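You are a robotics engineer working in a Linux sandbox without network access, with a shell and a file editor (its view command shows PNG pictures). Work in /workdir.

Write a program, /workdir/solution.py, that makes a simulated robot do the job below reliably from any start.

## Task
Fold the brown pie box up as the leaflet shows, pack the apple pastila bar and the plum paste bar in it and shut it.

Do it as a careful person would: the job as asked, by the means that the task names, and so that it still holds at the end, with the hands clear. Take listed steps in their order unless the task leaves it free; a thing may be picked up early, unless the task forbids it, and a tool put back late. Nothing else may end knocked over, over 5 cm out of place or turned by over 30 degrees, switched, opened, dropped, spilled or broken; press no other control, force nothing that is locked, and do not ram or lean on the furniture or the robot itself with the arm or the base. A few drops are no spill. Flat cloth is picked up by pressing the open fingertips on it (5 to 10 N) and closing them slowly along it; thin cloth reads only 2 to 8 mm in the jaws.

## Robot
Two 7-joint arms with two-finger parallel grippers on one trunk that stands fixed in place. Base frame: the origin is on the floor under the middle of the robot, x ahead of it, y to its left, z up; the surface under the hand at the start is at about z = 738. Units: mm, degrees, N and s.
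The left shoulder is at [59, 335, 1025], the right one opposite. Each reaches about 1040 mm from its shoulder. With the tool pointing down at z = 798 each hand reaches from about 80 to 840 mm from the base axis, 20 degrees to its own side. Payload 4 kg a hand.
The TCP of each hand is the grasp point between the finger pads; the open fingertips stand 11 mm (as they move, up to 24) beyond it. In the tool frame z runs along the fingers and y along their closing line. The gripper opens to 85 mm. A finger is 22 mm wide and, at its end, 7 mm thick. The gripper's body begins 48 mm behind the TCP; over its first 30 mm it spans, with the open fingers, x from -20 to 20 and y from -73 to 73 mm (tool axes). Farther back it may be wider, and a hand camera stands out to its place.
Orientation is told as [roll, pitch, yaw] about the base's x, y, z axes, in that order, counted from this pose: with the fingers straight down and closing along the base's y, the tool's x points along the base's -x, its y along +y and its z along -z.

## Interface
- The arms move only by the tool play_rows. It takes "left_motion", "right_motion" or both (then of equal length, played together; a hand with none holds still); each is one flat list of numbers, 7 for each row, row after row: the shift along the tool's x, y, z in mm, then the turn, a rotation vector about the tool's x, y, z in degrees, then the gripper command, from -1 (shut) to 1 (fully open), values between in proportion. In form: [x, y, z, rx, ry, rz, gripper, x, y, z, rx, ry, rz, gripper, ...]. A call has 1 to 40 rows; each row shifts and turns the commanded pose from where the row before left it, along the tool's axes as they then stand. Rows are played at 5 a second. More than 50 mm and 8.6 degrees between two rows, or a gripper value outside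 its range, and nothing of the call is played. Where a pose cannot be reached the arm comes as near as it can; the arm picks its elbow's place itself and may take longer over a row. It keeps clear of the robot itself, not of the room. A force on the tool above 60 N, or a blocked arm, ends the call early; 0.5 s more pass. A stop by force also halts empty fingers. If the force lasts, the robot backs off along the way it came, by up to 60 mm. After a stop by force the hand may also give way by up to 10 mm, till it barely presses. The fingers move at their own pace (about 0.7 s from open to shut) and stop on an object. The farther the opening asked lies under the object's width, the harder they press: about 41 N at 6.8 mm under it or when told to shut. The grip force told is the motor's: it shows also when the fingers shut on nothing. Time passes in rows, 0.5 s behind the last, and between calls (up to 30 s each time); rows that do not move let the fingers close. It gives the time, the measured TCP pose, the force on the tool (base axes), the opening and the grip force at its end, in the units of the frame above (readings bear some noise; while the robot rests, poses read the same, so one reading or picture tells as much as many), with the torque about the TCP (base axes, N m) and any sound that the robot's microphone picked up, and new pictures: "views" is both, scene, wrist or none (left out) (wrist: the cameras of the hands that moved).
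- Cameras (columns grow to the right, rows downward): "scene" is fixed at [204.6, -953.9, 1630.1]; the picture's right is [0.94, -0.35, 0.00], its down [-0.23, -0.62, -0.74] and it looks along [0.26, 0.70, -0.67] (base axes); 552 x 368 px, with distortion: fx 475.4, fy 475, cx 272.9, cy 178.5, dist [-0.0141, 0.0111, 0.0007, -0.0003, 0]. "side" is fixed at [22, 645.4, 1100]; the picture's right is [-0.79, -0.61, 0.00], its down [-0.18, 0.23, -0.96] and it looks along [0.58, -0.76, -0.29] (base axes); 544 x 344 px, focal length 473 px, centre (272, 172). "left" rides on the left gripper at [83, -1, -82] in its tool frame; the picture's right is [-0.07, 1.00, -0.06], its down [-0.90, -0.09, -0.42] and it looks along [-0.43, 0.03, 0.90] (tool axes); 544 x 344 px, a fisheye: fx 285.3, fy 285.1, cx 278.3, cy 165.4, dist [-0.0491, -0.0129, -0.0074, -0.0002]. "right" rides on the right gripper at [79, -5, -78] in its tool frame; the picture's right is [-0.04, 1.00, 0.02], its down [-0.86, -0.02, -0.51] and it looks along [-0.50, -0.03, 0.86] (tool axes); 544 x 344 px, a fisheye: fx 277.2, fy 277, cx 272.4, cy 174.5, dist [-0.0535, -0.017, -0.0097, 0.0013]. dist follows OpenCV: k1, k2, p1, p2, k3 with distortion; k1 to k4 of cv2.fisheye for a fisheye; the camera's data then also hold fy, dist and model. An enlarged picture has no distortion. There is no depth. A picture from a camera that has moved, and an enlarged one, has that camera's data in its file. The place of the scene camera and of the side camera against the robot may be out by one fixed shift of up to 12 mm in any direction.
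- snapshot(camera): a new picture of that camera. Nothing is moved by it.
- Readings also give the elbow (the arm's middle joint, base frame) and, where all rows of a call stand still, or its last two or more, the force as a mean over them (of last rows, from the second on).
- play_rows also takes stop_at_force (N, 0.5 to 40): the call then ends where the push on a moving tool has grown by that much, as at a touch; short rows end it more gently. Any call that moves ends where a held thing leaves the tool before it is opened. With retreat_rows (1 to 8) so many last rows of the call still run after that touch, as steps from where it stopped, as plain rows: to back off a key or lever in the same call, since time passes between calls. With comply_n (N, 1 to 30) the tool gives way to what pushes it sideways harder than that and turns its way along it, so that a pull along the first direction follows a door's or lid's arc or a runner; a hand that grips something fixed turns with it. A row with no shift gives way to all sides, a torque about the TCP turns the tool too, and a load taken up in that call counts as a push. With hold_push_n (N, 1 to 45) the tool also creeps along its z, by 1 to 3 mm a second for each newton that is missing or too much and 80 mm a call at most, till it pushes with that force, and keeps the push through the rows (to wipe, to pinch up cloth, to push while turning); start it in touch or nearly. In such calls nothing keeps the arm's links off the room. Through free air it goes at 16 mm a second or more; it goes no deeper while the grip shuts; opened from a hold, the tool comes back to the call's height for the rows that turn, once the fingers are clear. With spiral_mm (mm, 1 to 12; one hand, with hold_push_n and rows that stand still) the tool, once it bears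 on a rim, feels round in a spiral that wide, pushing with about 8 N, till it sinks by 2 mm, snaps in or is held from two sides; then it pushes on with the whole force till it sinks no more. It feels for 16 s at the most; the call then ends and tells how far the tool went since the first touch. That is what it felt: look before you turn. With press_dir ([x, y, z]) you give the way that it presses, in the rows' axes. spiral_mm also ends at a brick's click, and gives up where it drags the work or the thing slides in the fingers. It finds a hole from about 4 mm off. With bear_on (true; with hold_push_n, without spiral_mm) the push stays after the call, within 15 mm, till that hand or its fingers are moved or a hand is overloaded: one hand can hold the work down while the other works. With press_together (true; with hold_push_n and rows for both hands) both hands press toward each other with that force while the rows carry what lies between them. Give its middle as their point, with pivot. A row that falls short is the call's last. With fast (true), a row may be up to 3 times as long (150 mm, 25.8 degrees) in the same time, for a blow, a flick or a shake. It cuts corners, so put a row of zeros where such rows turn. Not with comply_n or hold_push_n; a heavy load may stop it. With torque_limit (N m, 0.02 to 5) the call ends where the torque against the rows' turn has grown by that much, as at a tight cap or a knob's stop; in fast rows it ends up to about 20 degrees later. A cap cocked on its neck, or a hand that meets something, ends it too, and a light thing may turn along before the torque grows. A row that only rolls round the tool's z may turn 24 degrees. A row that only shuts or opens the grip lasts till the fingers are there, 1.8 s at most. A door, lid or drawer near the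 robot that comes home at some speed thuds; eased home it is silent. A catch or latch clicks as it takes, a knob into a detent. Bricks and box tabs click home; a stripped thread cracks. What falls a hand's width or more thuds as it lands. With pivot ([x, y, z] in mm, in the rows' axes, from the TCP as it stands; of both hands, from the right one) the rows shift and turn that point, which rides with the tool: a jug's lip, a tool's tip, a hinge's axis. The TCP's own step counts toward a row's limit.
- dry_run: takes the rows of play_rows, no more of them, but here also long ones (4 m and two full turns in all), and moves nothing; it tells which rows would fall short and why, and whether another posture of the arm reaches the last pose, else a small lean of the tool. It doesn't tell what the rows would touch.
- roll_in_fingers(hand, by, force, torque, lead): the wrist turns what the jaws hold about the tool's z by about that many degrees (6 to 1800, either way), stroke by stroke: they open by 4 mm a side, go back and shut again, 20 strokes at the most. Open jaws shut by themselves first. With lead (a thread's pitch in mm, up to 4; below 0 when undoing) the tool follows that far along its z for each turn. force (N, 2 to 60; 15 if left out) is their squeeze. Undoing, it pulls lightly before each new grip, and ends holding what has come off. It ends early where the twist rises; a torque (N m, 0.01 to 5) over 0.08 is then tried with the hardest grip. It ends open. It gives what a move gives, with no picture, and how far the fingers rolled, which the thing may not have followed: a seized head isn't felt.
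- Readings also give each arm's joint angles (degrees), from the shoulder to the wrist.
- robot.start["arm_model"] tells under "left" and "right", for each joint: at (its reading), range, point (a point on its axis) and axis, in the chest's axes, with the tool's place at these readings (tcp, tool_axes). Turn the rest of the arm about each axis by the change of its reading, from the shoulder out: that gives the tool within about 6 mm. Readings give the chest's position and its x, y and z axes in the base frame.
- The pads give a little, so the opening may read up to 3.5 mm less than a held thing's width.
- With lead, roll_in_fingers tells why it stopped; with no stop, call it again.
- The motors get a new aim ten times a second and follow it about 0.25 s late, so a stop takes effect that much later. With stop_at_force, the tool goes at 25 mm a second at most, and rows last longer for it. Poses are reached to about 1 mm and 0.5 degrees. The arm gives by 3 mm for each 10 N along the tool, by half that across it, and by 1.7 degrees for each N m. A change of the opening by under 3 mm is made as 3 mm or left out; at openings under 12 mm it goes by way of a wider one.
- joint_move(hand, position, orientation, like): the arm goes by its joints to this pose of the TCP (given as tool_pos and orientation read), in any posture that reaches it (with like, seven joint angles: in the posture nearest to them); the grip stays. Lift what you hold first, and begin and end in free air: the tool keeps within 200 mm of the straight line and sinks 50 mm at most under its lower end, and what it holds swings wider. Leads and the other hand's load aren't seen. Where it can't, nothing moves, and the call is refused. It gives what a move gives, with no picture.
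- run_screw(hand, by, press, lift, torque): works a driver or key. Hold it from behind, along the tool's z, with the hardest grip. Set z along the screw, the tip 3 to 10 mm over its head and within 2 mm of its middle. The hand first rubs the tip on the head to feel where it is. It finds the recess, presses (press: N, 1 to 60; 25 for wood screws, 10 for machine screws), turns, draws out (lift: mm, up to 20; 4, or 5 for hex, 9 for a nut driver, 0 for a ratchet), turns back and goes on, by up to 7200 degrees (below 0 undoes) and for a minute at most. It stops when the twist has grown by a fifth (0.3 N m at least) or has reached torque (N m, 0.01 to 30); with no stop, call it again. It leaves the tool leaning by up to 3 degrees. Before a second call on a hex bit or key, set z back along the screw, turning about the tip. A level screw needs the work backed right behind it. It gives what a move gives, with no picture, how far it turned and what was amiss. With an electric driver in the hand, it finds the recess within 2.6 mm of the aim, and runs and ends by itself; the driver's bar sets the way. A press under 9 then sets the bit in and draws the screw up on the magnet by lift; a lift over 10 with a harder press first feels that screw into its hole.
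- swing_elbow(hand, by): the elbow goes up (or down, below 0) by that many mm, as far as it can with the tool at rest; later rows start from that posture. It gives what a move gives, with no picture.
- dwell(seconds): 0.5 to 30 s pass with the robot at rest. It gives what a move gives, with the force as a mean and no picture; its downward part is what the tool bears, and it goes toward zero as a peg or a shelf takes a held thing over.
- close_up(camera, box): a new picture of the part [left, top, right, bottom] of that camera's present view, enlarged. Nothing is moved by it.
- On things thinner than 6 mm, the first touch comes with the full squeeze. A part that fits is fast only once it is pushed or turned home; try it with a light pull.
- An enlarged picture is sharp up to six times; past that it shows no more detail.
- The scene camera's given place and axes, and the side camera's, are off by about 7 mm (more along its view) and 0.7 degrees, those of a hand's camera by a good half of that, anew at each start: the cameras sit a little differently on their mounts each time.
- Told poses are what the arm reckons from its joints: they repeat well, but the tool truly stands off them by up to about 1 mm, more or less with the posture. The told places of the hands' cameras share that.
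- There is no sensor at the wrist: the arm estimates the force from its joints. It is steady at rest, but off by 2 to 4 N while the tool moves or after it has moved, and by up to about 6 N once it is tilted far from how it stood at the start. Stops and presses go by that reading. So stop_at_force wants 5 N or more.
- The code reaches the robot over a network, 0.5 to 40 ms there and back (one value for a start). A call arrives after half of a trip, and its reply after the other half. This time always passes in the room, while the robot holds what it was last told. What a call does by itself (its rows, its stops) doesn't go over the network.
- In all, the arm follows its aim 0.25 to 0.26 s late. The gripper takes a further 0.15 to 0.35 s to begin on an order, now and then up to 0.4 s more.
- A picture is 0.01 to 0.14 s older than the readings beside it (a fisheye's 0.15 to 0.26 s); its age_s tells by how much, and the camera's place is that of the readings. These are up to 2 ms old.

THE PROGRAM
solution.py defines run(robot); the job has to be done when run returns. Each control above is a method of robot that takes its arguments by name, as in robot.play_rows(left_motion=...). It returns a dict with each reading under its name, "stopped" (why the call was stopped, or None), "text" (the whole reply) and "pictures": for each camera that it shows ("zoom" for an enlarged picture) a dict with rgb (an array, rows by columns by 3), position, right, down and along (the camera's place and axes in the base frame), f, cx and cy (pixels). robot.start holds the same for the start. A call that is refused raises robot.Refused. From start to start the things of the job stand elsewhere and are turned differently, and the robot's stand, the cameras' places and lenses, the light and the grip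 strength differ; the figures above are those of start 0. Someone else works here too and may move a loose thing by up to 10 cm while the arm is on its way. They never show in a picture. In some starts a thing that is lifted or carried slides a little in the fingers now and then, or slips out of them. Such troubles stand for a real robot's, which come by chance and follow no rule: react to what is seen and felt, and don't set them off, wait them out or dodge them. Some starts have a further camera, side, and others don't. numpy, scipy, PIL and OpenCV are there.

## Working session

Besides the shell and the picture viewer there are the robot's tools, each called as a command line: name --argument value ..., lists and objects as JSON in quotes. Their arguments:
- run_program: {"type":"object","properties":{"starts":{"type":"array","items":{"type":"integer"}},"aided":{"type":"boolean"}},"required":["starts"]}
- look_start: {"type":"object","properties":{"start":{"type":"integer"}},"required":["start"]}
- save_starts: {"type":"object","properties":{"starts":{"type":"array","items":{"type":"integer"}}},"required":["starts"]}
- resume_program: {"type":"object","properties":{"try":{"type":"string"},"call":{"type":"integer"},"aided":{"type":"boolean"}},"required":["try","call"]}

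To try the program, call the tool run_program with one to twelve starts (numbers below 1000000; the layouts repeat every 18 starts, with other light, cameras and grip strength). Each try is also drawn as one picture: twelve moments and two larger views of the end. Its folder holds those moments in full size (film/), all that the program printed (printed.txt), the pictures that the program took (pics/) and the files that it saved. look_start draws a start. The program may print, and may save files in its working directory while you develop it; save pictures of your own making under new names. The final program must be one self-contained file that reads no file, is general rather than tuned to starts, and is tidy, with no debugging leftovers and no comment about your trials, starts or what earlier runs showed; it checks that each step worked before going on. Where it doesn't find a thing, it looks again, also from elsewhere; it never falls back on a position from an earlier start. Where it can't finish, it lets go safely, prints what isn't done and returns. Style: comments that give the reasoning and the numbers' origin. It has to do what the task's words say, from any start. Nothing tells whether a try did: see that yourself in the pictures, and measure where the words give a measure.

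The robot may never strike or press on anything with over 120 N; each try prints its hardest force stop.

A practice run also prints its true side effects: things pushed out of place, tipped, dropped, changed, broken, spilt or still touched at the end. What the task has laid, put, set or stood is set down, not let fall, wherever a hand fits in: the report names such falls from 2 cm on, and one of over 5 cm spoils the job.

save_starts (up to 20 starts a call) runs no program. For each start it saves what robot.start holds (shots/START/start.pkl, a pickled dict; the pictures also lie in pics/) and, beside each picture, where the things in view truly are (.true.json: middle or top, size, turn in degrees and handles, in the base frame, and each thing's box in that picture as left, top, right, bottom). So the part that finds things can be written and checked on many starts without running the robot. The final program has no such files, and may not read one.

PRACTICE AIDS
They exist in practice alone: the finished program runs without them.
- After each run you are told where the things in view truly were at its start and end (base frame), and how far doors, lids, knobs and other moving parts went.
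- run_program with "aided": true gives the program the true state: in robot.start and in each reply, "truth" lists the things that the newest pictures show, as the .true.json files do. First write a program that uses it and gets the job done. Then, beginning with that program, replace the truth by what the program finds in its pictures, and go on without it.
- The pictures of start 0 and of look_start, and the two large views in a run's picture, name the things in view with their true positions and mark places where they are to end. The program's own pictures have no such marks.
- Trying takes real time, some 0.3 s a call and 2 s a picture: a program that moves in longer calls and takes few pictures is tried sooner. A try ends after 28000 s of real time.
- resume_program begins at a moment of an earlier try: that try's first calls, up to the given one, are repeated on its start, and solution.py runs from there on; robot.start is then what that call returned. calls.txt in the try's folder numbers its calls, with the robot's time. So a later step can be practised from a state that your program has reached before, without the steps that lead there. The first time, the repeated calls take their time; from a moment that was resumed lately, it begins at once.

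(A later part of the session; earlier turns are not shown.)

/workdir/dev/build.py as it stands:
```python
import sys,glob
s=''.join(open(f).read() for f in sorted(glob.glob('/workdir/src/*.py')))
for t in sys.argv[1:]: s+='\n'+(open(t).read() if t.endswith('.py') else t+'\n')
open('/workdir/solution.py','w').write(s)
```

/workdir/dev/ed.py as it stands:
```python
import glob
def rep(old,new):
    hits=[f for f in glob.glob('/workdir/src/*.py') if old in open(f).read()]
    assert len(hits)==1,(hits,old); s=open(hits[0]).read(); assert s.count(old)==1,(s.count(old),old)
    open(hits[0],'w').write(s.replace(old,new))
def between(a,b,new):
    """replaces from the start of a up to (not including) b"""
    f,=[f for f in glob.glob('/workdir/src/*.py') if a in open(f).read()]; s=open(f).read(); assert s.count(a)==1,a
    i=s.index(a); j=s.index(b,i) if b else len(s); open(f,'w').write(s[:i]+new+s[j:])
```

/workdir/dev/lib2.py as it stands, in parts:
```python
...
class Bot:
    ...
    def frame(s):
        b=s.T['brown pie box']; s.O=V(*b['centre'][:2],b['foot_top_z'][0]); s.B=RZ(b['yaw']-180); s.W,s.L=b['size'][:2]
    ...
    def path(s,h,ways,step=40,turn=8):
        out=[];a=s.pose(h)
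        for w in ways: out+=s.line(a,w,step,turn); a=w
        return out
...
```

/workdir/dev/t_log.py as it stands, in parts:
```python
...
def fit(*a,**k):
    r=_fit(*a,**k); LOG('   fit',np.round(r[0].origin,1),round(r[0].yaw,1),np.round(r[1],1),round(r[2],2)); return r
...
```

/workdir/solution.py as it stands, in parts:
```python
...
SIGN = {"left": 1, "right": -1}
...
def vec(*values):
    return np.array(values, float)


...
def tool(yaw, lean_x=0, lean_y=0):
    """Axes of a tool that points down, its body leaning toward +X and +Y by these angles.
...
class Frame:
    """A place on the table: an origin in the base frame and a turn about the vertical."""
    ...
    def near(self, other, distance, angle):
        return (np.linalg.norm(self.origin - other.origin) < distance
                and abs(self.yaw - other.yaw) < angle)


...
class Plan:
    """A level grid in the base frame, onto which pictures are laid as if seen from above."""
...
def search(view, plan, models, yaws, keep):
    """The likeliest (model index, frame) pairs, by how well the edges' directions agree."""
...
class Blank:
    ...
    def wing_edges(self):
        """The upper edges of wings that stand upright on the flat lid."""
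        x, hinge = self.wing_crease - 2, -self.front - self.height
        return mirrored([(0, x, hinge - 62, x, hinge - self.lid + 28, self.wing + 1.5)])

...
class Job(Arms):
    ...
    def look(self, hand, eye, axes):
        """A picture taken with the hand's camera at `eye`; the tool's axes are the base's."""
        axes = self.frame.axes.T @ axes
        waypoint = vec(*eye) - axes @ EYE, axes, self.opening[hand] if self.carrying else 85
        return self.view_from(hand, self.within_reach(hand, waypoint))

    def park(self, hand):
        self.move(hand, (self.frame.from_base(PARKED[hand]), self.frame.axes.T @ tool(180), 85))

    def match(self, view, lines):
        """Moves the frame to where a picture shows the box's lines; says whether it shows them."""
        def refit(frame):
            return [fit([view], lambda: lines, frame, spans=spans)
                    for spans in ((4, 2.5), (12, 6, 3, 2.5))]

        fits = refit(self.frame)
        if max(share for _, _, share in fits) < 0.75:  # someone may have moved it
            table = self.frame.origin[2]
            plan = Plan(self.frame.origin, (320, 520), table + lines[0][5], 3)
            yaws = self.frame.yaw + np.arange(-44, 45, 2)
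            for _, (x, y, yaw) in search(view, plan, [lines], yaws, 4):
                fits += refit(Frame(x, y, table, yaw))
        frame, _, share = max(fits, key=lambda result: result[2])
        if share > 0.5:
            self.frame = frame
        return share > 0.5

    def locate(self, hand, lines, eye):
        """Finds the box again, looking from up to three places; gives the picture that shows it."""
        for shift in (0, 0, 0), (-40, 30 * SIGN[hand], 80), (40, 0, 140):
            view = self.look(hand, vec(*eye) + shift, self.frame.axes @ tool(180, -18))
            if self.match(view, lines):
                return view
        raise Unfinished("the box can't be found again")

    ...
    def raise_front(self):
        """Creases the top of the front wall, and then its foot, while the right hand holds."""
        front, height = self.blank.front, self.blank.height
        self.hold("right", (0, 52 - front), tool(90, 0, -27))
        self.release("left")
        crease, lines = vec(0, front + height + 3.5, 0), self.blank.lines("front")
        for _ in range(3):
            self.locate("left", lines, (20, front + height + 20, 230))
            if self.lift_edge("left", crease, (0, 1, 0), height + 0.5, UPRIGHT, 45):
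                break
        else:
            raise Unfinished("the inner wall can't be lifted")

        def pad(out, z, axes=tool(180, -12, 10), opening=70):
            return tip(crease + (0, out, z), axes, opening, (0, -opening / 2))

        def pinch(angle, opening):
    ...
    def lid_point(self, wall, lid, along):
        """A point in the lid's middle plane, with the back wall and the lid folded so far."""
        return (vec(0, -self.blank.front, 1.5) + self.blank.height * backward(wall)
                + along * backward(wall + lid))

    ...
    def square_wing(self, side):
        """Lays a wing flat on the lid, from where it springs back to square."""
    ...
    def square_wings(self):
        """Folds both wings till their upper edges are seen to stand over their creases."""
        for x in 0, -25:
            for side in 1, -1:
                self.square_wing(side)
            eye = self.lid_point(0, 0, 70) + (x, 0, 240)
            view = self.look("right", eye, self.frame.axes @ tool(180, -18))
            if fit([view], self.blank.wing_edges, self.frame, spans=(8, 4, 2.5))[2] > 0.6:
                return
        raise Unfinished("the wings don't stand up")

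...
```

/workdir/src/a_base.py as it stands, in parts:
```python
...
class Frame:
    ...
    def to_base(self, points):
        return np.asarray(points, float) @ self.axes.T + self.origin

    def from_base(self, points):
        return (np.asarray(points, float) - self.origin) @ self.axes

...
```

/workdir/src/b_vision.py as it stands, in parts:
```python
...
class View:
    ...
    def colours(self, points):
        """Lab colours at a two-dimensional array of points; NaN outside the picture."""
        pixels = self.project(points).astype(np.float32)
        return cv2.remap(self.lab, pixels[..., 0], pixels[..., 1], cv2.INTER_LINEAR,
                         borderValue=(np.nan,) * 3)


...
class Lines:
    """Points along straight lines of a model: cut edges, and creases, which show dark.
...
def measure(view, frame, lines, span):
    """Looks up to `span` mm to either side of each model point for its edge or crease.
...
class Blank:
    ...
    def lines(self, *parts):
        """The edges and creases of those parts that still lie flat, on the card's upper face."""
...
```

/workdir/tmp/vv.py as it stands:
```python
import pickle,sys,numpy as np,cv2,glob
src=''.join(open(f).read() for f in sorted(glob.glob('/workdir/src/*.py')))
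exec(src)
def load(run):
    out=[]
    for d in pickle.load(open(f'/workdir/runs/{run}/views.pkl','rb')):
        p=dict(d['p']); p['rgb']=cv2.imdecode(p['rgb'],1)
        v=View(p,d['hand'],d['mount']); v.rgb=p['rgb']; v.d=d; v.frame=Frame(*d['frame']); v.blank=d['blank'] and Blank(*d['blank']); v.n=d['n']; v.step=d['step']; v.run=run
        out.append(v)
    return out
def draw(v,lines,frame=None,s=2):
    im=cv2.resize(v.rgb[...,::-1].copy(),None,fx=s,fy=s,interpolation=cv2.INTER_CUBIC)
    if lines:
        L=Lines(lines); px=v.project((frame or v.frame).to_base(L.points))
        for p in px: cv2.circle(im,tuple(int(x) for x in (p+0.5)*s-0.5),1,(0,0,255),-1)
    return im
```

View /workdir/tmp/m.png

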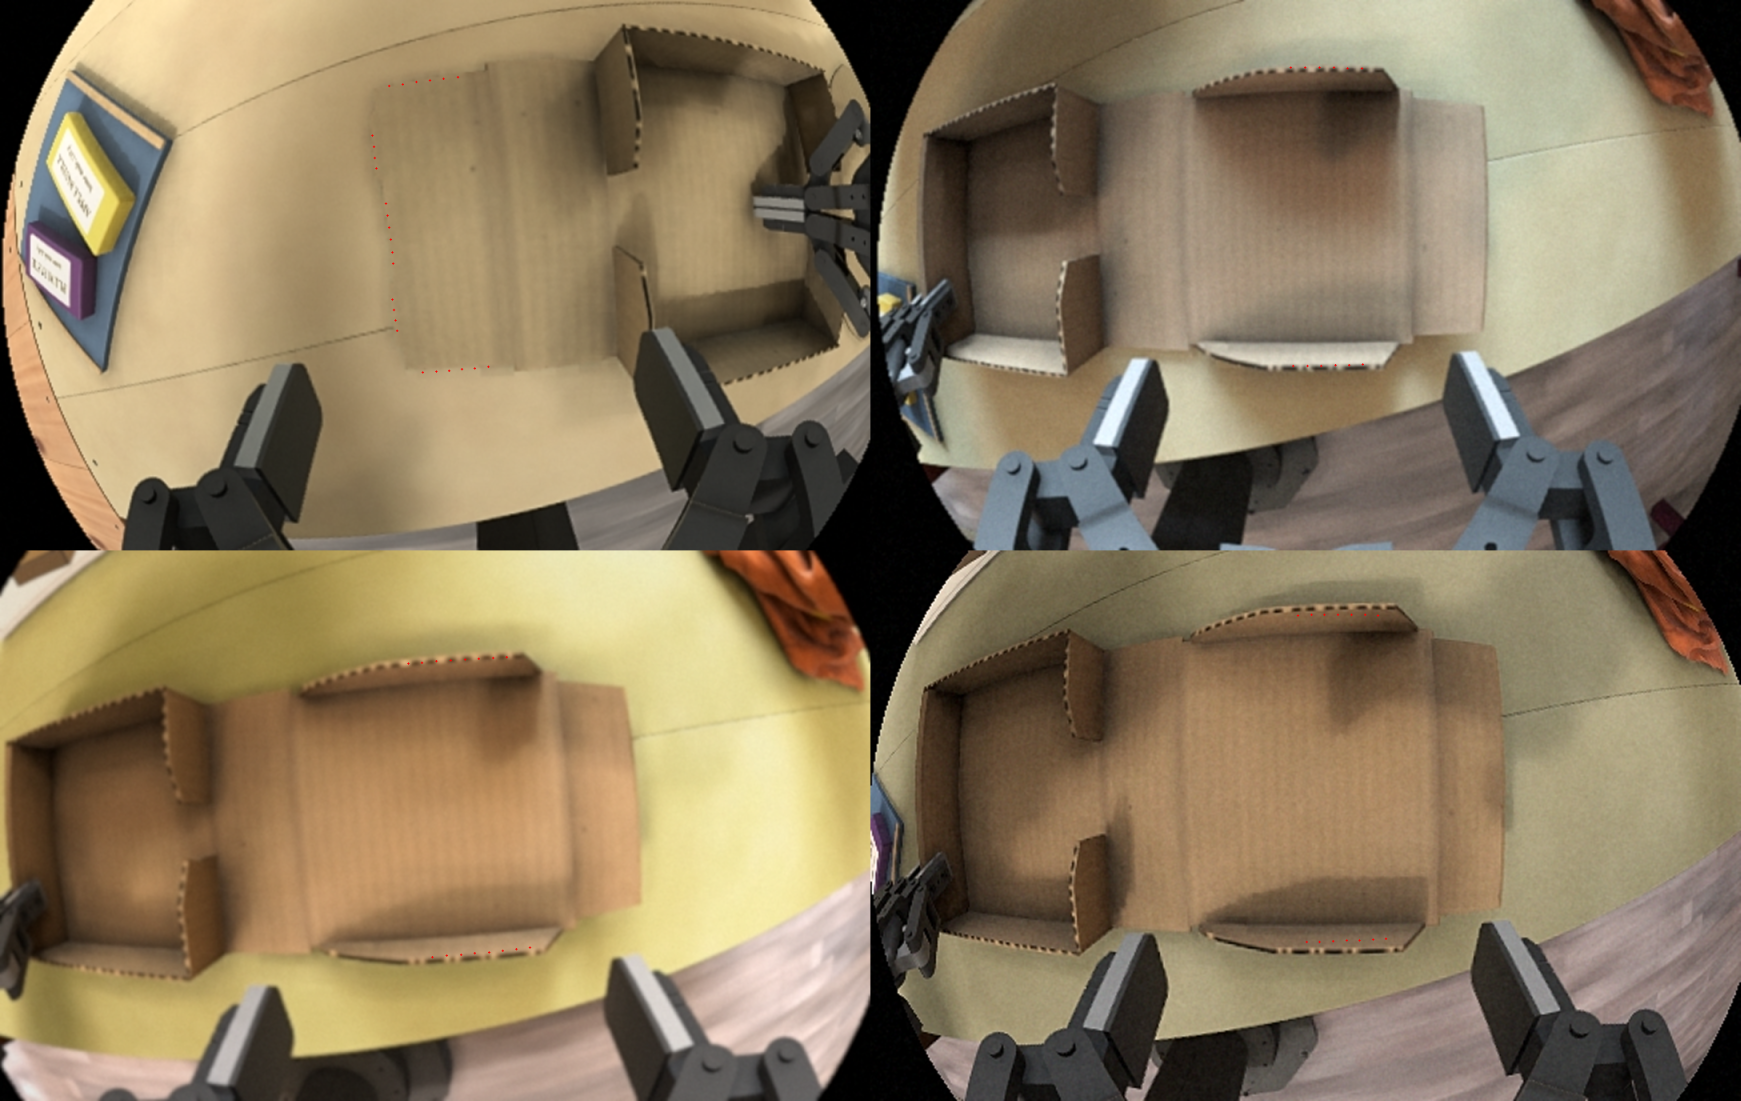

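```bash
cd /workdir && python3 - <<'EOF'
import glob,re,collections
for f in sorted(glob.glob('runs/05[89]_*/log.txt')+glob.glob('runs/068_*/log.txt')):
    step=None; out=collections.OrderedDict(); cur=[]; last=''
    def flush():
        global cur
        if cur and last.startswith(('locate','lay_bar','survey')): out.setdefault(step,[]).append(f"{max(cur[:2]) if step!='survey' else cur[-1]:.2f}"[1:] if max(cur[:2])<1 else '1')
        cur=[]
    for l in open(f):
        if l.startswith('=='): flush(); step=l.split()[1]
        elif l.startswith('   fit'): cur.append(float(l.split()[-1]))
        elif l[0].isdigit(): flush(); last=l.split()[1]
    flush()
    print(f[5:16],' | '.join(k[:1]+k.split('_')[-1][:2]+' '+' '.join(v) for k,v in out.items()))
EOF
```

```text
058_start19 ssu .96 .93 | pbl .95 .96 .97 .95 | fsi .98 .99 .94 | fea .92 .92 | rfr .92 | ptr .96 | pba .86 .78 .91 | pba .89 .60 .89 .64 .90 .66 .91 .64 .89 .67 .89 .65 .84
058_start20 ssu .97 .93 | pbl .96 .94 .95 .93 | fsi .94 .94 | fea .94 .94 | rfr .96 | ptr .94 | pba .97 .71 .94 | pba .97 .72 .95 | ssh .99
058_start22 ssu .85 .83 | pbl .89 .89 .90 .91 | fsi .87 .86 | fea .81 .86 | rfr .96 | ptr .92 | pba .96 .76 .92 | pba .93 .71 .90 | ssh .96
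058_start25 ssu .88 .90 | pbl .95 .56 .95 .98 | fsi .94 .99 | fea .97 .97 | rfr .96 | ptr .93 | pba .97 .78 .95 | pba .95 .83 .91 | ssh .94
058_start3/ ssu .98 .94 | pbl .95 .98 .98 1 | fsi .97 .99 | fea 1 1 | rfr .92 | ptr .95 | pba .99 .66 .99 | pba .99 .74 .99 | ssh .99
058_start8/ ssu .96 .96 | pbl .95 .97 1 | fsi 1 .99 | fea 1 1 | rfr 1 | ptr 1 | pba .96 .71 .97
059_start10 ssu .95 .91 | pbl .95 .19 .94 .97 .93 | fsi .95 .90 | fea .93 .94 | rfr .89 | ptr .92 | pba 1 .79 .99 | pba 1 .73 .98 | ssh 1
059_start11 ssu .90 .94 | pbl .94 .96 .95 | fsi 1 .98 | fea .97 .95 | rfr .96 | ptr .98 | pba .99 .79 1 | pba .98 .86 .98 | ssh 1
059_start12 ssu .97 .92 | pbl .98 .99 1 1 | fsi .97 .99 | fea .98 1 | rfr .92 | ptr 1 | pba .99 .80 1 | pba 1 .77 .98 | ssh .99
059_start13 ssu .88 .89 | pbl .90 .88 .97 | fsi .95 .94 .93 | fea .92 .93 | rfr .92 | ptr .89 | pba .77 .67 .84 | pba .76 .67 .77 | ssh .77
059_start14 ssu .92 .95 | pbl .95 .94 .94 .98 | fsi .97 .95 | fea .94 .99 | rfr .93 | ptr .94 | pba .98 .82 .98 | pba .98 .81 .99 | ssh .97
059_start15 ssu .96 .92 | pbl .98 1 .98 | fsi .98 1 | fea 1 .99 | rfr .96 | ptr .99 | pba .99 .73 .98 | pba .99 .77 .94 | ssh .99
059_start16 ssu .94 .94 | pbl .95 .96 .96 | fsi .96 .96 | fea .96 .96 | rfr .96 | ptr .95 | pba .80 .72 .81 | pba .79 .65 .84 | ssh .79
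059_start17 ssu .60 .88 | pbl .90 .91 .92 | fsi .93 .91 | fea .91 .92 | rfr 1 | ptr .95 | pba .94 .67 .90 | pba .91 .73 .93 | ssh .91
059_start19 ssu .96 .94 | pbl .91 .95 .97 .97 | fsi .97 .96 .95 | fea .87 .96 | rfr .96 | ptr .92 | pba .82 .78 .85 | pba .86 .70 .88 | ssh .88
059_start8/ ssu .96 .95 | pbl .96 .97 1 | fsi 1 1 | fea 1 1 | rfr .96 | ptr 1 | pba .97 .61 .95 | pba .97 .66 .96 | ssh .99
068_start36 ssu .93 .95 | pbl .95 .95 .93 .99 | fsi .97 .98 1 1 | fea 1 .98 | rfr .96 | ptr 1 | pba .99 .73 .97 | pba .93 .71 .93 | ssh .92
068_start37 ssu .95 .92 | pbl .96 .95 .92 .94 | fsi .97 .94 .97 | fea .92 .95 | rfr .92 | ptr .96 | pba .97 .78 .93 | pba .97 .65 .91 | ssh .91
068_start38 ssu .87 .84 | pbl .81 .90 .87 .92 | fsi .91 .92 | fea .91 .94 | rfr .93 | ptr .93
068_start39 ssu .95 .94 | pbl .95 .98 .98 .99 | fsi .98 .95 | fea .95 .97 | rfr .46
068_start40 ssu .60 .92 | pbl .96 .95 .96 .93 | fsi .93 .92 | fea .93 .93 | rfr 1 | ptr .92
068_start41 ssu .92 .90 | pbl .86 .12 .93 .94 .99 | fsi .99 .97 | fea .96 .95 | rfr 1 | ptr .97 | pba .96 .62 .88 | pba .97 .69 .95 | ssh .95
068_start42 ssu .58 .91 | pbl .90 .94 .94 .95 | fsi .92 .94 .98 | fea .95 .95 | rfr .93 | ptr .95 | pba .97 .77 .99 | pba .98 .65 .98 | ssh .98
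068_start43 ssu .83 .91 | pbl .97 .46 .93 .96 | fsi .99 .98 | fea .95 .95 | rfr .96 | ptr .94 | pba .98 .73 .96 | pba .94 .81 .63 .85 | ssh .88
068_start45 ssu .96 .93 | pbl .95 .96 .94 .96 | fsi .97 .98 | fea .92 .95 | rfr .92 .96 | ptr .96 | pba 1 .71 .99 | pba .99 .74 .99 | ssh .99
```

```bash
cd /workdir && cat > tmp/a.py <<'EOF'
exec(open('/workdir/tmp/vv.py').read())
import os
runs=[os.path.basename(os.path.dirname(f)) for f in sorted(glob.glob('runs/05[89]_*/views.pkl')+glob.glob('runs/068_*/views.pkl'))]
tiles=[]
for r in runs:
    vs=[v for v in load(r) if v.step=='raise_front']
    if not vs: continue
    v=vs[0]; b=v.blank
    fr,_,sh=fit([v],lambda:b.lines('front'),v.frame,spans=(4,2.5))
    if sh<.7: fr=v.frame
    ys=np.arange(-30,30,.5)+b.front+b.height; xs=np.arange(-100,100,.5)
    P=np.dstack([*np.meshgrid(xs,ys,indexing='ij'),np.full((len(xs),len(ys)),3.)])
    L=np.nan_to_num(v.colours(fr.to_base(P)))
    im=cv2.cvtColor(L.astype(np.float32),cv2.COLOR_Lab2BGR); m=im[150:250].mean(); im=np.clip((im-m)*2.5+.55,0,1)*255
    im=im.astype(np.uint8).copy(); im[:8,60]=(0,0,255); im[:8,74]=(0,0,255)
    for s in -1,1: im[int(200+2*s*b.side),:6]=(255,0,0)
    tiles.append(im)
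    o=[]
    for dy in 0,3.5,7:
        off,d=measure(v,fr,Lines([(1,b.side-12,b.front+b.height+dy,12-b.side,b.front+b.height+dy,3)]),3)
        o.append(f'{dy-np.median(off):.1f}/{np.nanmedian(d):.1f}')
    t=v.d['T']['brown pie box']
    print(r,round(sh,2),o,np.round(v.frame.from_base(fr.origin)[:2],1),round(fr.yaw-v.frame.yaw,1))
while len(tiles)%13: tiles.append(tiles[0]*0)
cv2.imwrite('tmp/m.png',np.vstack([np.hstack(tiles[i:i+13]) for i in range(0,len(tiles),13)]))
EOF
python3 tmp/a.py
```

```text
058_start19 0.88 ['-1.4/2.9', '7.0/0.0', '7.7/2.3'] [-0.1 -0.1] -0.5
058_start20 0.96 ['-0.8/2.4', '0.0/0.0', '8.4/2.1'] [-1.4 -0.3] -0.1
058_start22 0.96 ['-2.1/2.0', '6.9/0.0', '7.2/1.5'] [-0.1  0.3] 0.5
058_start25 0.96 ['-1.8/2.4', '6.8/0.0', '7.2/1.6'] [-0.5  0.3] 0.3
058_start3 0.92 ['-1.7/3.2', '6.9/0.0', '7.6/2.5'] [1.6 0.2] 0.1
058_start8 1.0 ['-1.6/2.5', '3.2/0.0', '7.7/1.6'] [-0.   0.2] -0.4
059_start10 0.89 ['-1.4/2.5', '0.0/0.0', '8.0/2.1'] [0.  0.2] -0.1
059_start11 0.96 ['-1.5/3.3', '0.0/0.0', '7.8/2.2'] [-0.6 -0.3] -0.1
059_start12 0.92 ['-1.5/2.7', '7.0/0.0', '7.6/2.1'] [0.7 0.6] -0.3
059_start13 0.92 ['-1.6/2.5', '7.0/0.0', '7.6/1.9'] [-0.5  0.1] -0.1
059_start14 0.93 ['-1.1/2.7', '0.0/0.0', '7.9/1.8'] [-0.8 -0.3] -0.1
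059_start15 0.96 ['-1.9/2.4', '7.0/0.0', '7.4/1.7'] [ 1.3 -0.1] 0.1
059_start16 0.96 ['-1.4/2.8', '0.0/0.0', '7.8/2.1'] [ 0.8 -0.1] -0.1
059_start17 1.0 ['-1.7/2.4', '7.0/0.0', '7.6/1.8'] [ 0.1 -0.2] -0.1
059_start19 0.96 ['-1.5/2.8', '0.0/0.0', '7.5/2.3'] [ 1.2 -0.3] 0.1
059_start8 0.96 ['-1.8/2.5', '6.8/0.0', '7.1/1.6'] [ 0.3 -0.2] 0.1
068_start36 0.96 ['-1.4/2.9', '0.0/0.0', '7.7/2.1'] [0.1 1.4] -0.0
068_start37 0.92 ['-1.7/1.8', '6.5/0.0', '7.5/1.2'] [-0.1  1.3] 0.1
068_start38 0.93 ['-0.7/2.3', '0.0/0.0', '8.1/1.9'] [0.8 0. ] 0.6
068_start39 0.42 ['-0.4/2.7', '0.0/0.0', '8.8/2.0'] [0. 0.] 0.0
068_start40 1.0 ['-1.8/2.7', '6.9/0.0', '7.1/2.0'] [0.1 0.9] 0.3
068_start41 1.0 ['-2.0/3.2', '6.5/1.1', '6.8/1.9'] [0.1 0.2] -0.2
068_start42 0.93 ['-1.4/2.8', '0.0/0.0', '7.9/1.9'] [ 1.7 -0.4] 0.1
068_start43 0.96 ['-1.2/2.6', '0.0/0.0', '8.0/2.1'] [-1.4  1.4] -0.0
068_start45 0.92 ['-1.4/2.2', '0.0/0.0', '7.8/1.9'] [0.8 0.6] 0.3
```

View /workdir/tmp/m.png

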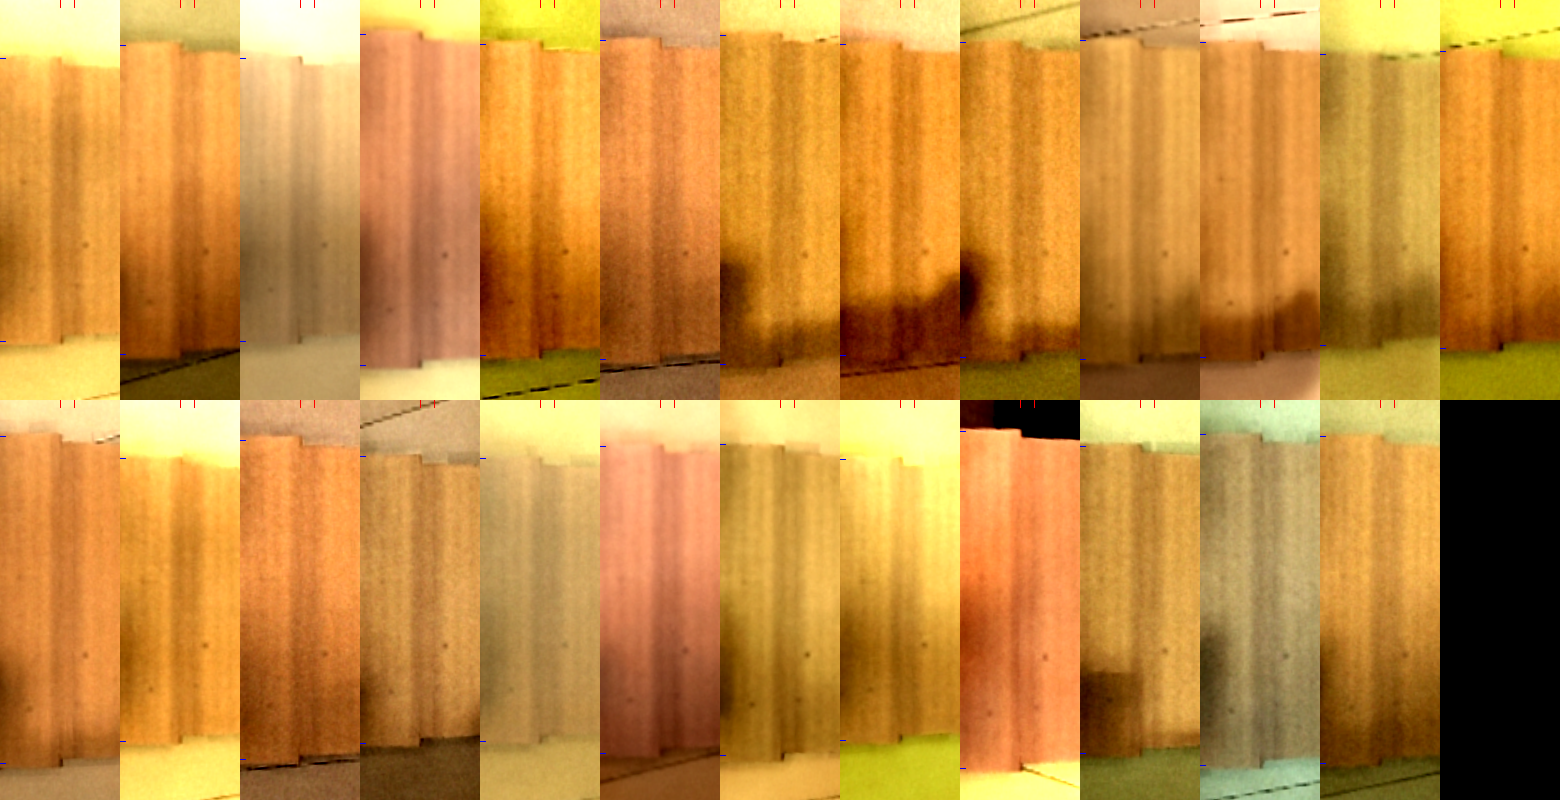

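```bash
cd /workdir && PYTHONPATH=dev python3 - <<'EOF'
from ed import *
between('''    def match(self, view, lines):''','''    def locate(self, hand''','''    def match(self, view, lines, loose=True):
        """Moves the frame to where a picture shows the box's lines; says whether it shows them.

        A loose box is also sought farther off, since someone may have moved it.
        """
        def refit(frame):
            return [fit([view], lambda: lines, frame, spans=spans)
                    for spans in ((4, 2.5), (12, 6, 3, 2.5))]

        fits = [(share, frame) for frame, _, share in refit(self.frame)
                if share > 0.5 and frame.near(self.frame, 20, 7)]
        if loose and not any(share > 0.75 for share, _ in fits):
            table = self.frame.origin[2]
            plan = Plan(self.frame.origin, (320, 520), table + lines[0][5], 3)
            yaws = self.frame.yaw + np.arange(-44, 45, 2)
            # Other things have straight edges too, so a far match has to be a better one.
            fits += [(share, frame) for _, (x, y, yaw) in search(view, plan, [lines], yaws, 4)
                     for frame, _, share in refit(Frame(x, y, table, yaw))
                     if share > 0.65 and frame.near(self.frame, 220, 50)]
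        if fits:
            self.frame = max(fits, key=lambda result: result[0])[1]
        return bool(fits)

''')
rep('''        for shift in (0, 0, 0), (-40, 30 * SIGN[hand], 80), (40, 0, 140):
            view = self.look(hand, vec(*eye) + shift, self.frame.axes @ tool(180, -18))
''','''        for shift in (0, 0, 0), (-40, 30 * SIGN[hand], 80), (40, 0, 140):
            view = self.look_down(hand, vec(*eye) + shift)
''')
rep('''    def park(self, hand):''','''    def look_down(self, hand, eye):
        """The camera squints toward the fingers, so the hand leans back to look at the box."""
        return self.look(hand, eye, self.frame.axes @ tool(180, -18))

    def park(self, hand):''')
rep('''            self.locate("left", lines, (20, front + height + 20, 230))
''','''            self.match(self.look_down("left", (20, front + height + 20, 230)), lines, loose=False)
''')
rep('''            eye = self.lid_point(0, 0, 70) + (x, 0, 240)
            view = self.look("right", eye, self.frame.axes @ tool(180, -18))
''','''            view = self.look_down("right", self.lid_point(0, 0, 70) + (x, 0, 240))
''')
EOF
cat > tmp/a.py <<'EOF'
exec(open('/workdir/tmp/vv.py').read())
import os
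runs=[os.path.basename(os.path.dirname(f)) for f in sorted(glob.glob('runs/06[89]_*/views.pkl'))]
for r in runs:
    for v in load(r):
        if v.step!='square_wings': continue
        off,d=measure(v,v.frame,Lines(v.blank.wing_edges()),10); T=v.d['T']
        print(r,[round(T['brown pie box '+k]['now']) for k in('left lid wing','right lid wing','back wall')],np.median(off.reshape(2,-1),1).round(1),np.median(d.reshape(2,-1),1).round(1))
EOF
python3 tmp/a.py; cat dev/resume.py; cat > dev/t_wing2.py <<'EOF'
def square_wings(self):
    for side in 0,1,-1:
        if side: self.square_wing(side)
        self.look_down("right", self.lid_point(0, 0, 70) + (0, 0, 240))
Job.square_wings=square_wings
EOF
python3 dev/resume.py 068_start45 square_wings square_wings && cat dev/t_wing2.py >> solution.py
```

```text
068_start36 [93, 94, 1] [-4.4 -8.5] [nan 8.7]
068_start37 [93, 94, 1] [ 2.5 -3.5] [ 8.3 10.9]
068_start38 [95, 95, 2] [-0.3 -0.1] [12.4 20.5]
068_start38 [100, 93, 0] [-10.    0.9] [ nan 19.9]
068_start40 [94, 94, 3] [1.3 3.4] [10.2 10.7]
068_start40 [99, 100, 3] [-2.8 -1. ] [10.5 10.3]
068_start41 [95, 95, 3] [-10.    4.1] [nan 17.]
068_start42 [94, 95, 1] [-0.7  2.1] [ 8.  11.1]
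068_start43 [95, 95, 2] [0.8 1.1] [6.4 8.8]
068_start45 [93, 93, 4] [4.9 6.6] [8.1 9.2]
"""python3 dev/resume.py RUNDIR STEP [UNTIL]: builds a solution that goes on from that step"""
import sys,pickle,zlib,base64,subprocess,glob
d=glob.glob('/workdir/runs/'+sys.argv[1]+'*')[0]; st=pickle.load(open(d+'/states.pkl','rb'))[sys.argv[2]]
open('/workdir/tmp/state.py','w').write(f"FROM={sys.argv[2]!r}; UNTIL={(sys.argv[3:] or [None])[0]!r}; STATE={base64.b64encode(zlib.compress(pickle.dumps(st)))!r}\n")
subprocess.run(['python3','/workdir/dev/build.py','/workdir/dev/t_log.py','/workdir/tmp/state.py']); print(d,'call',st[0])
/workdir/runs/068_start45 call 157
```

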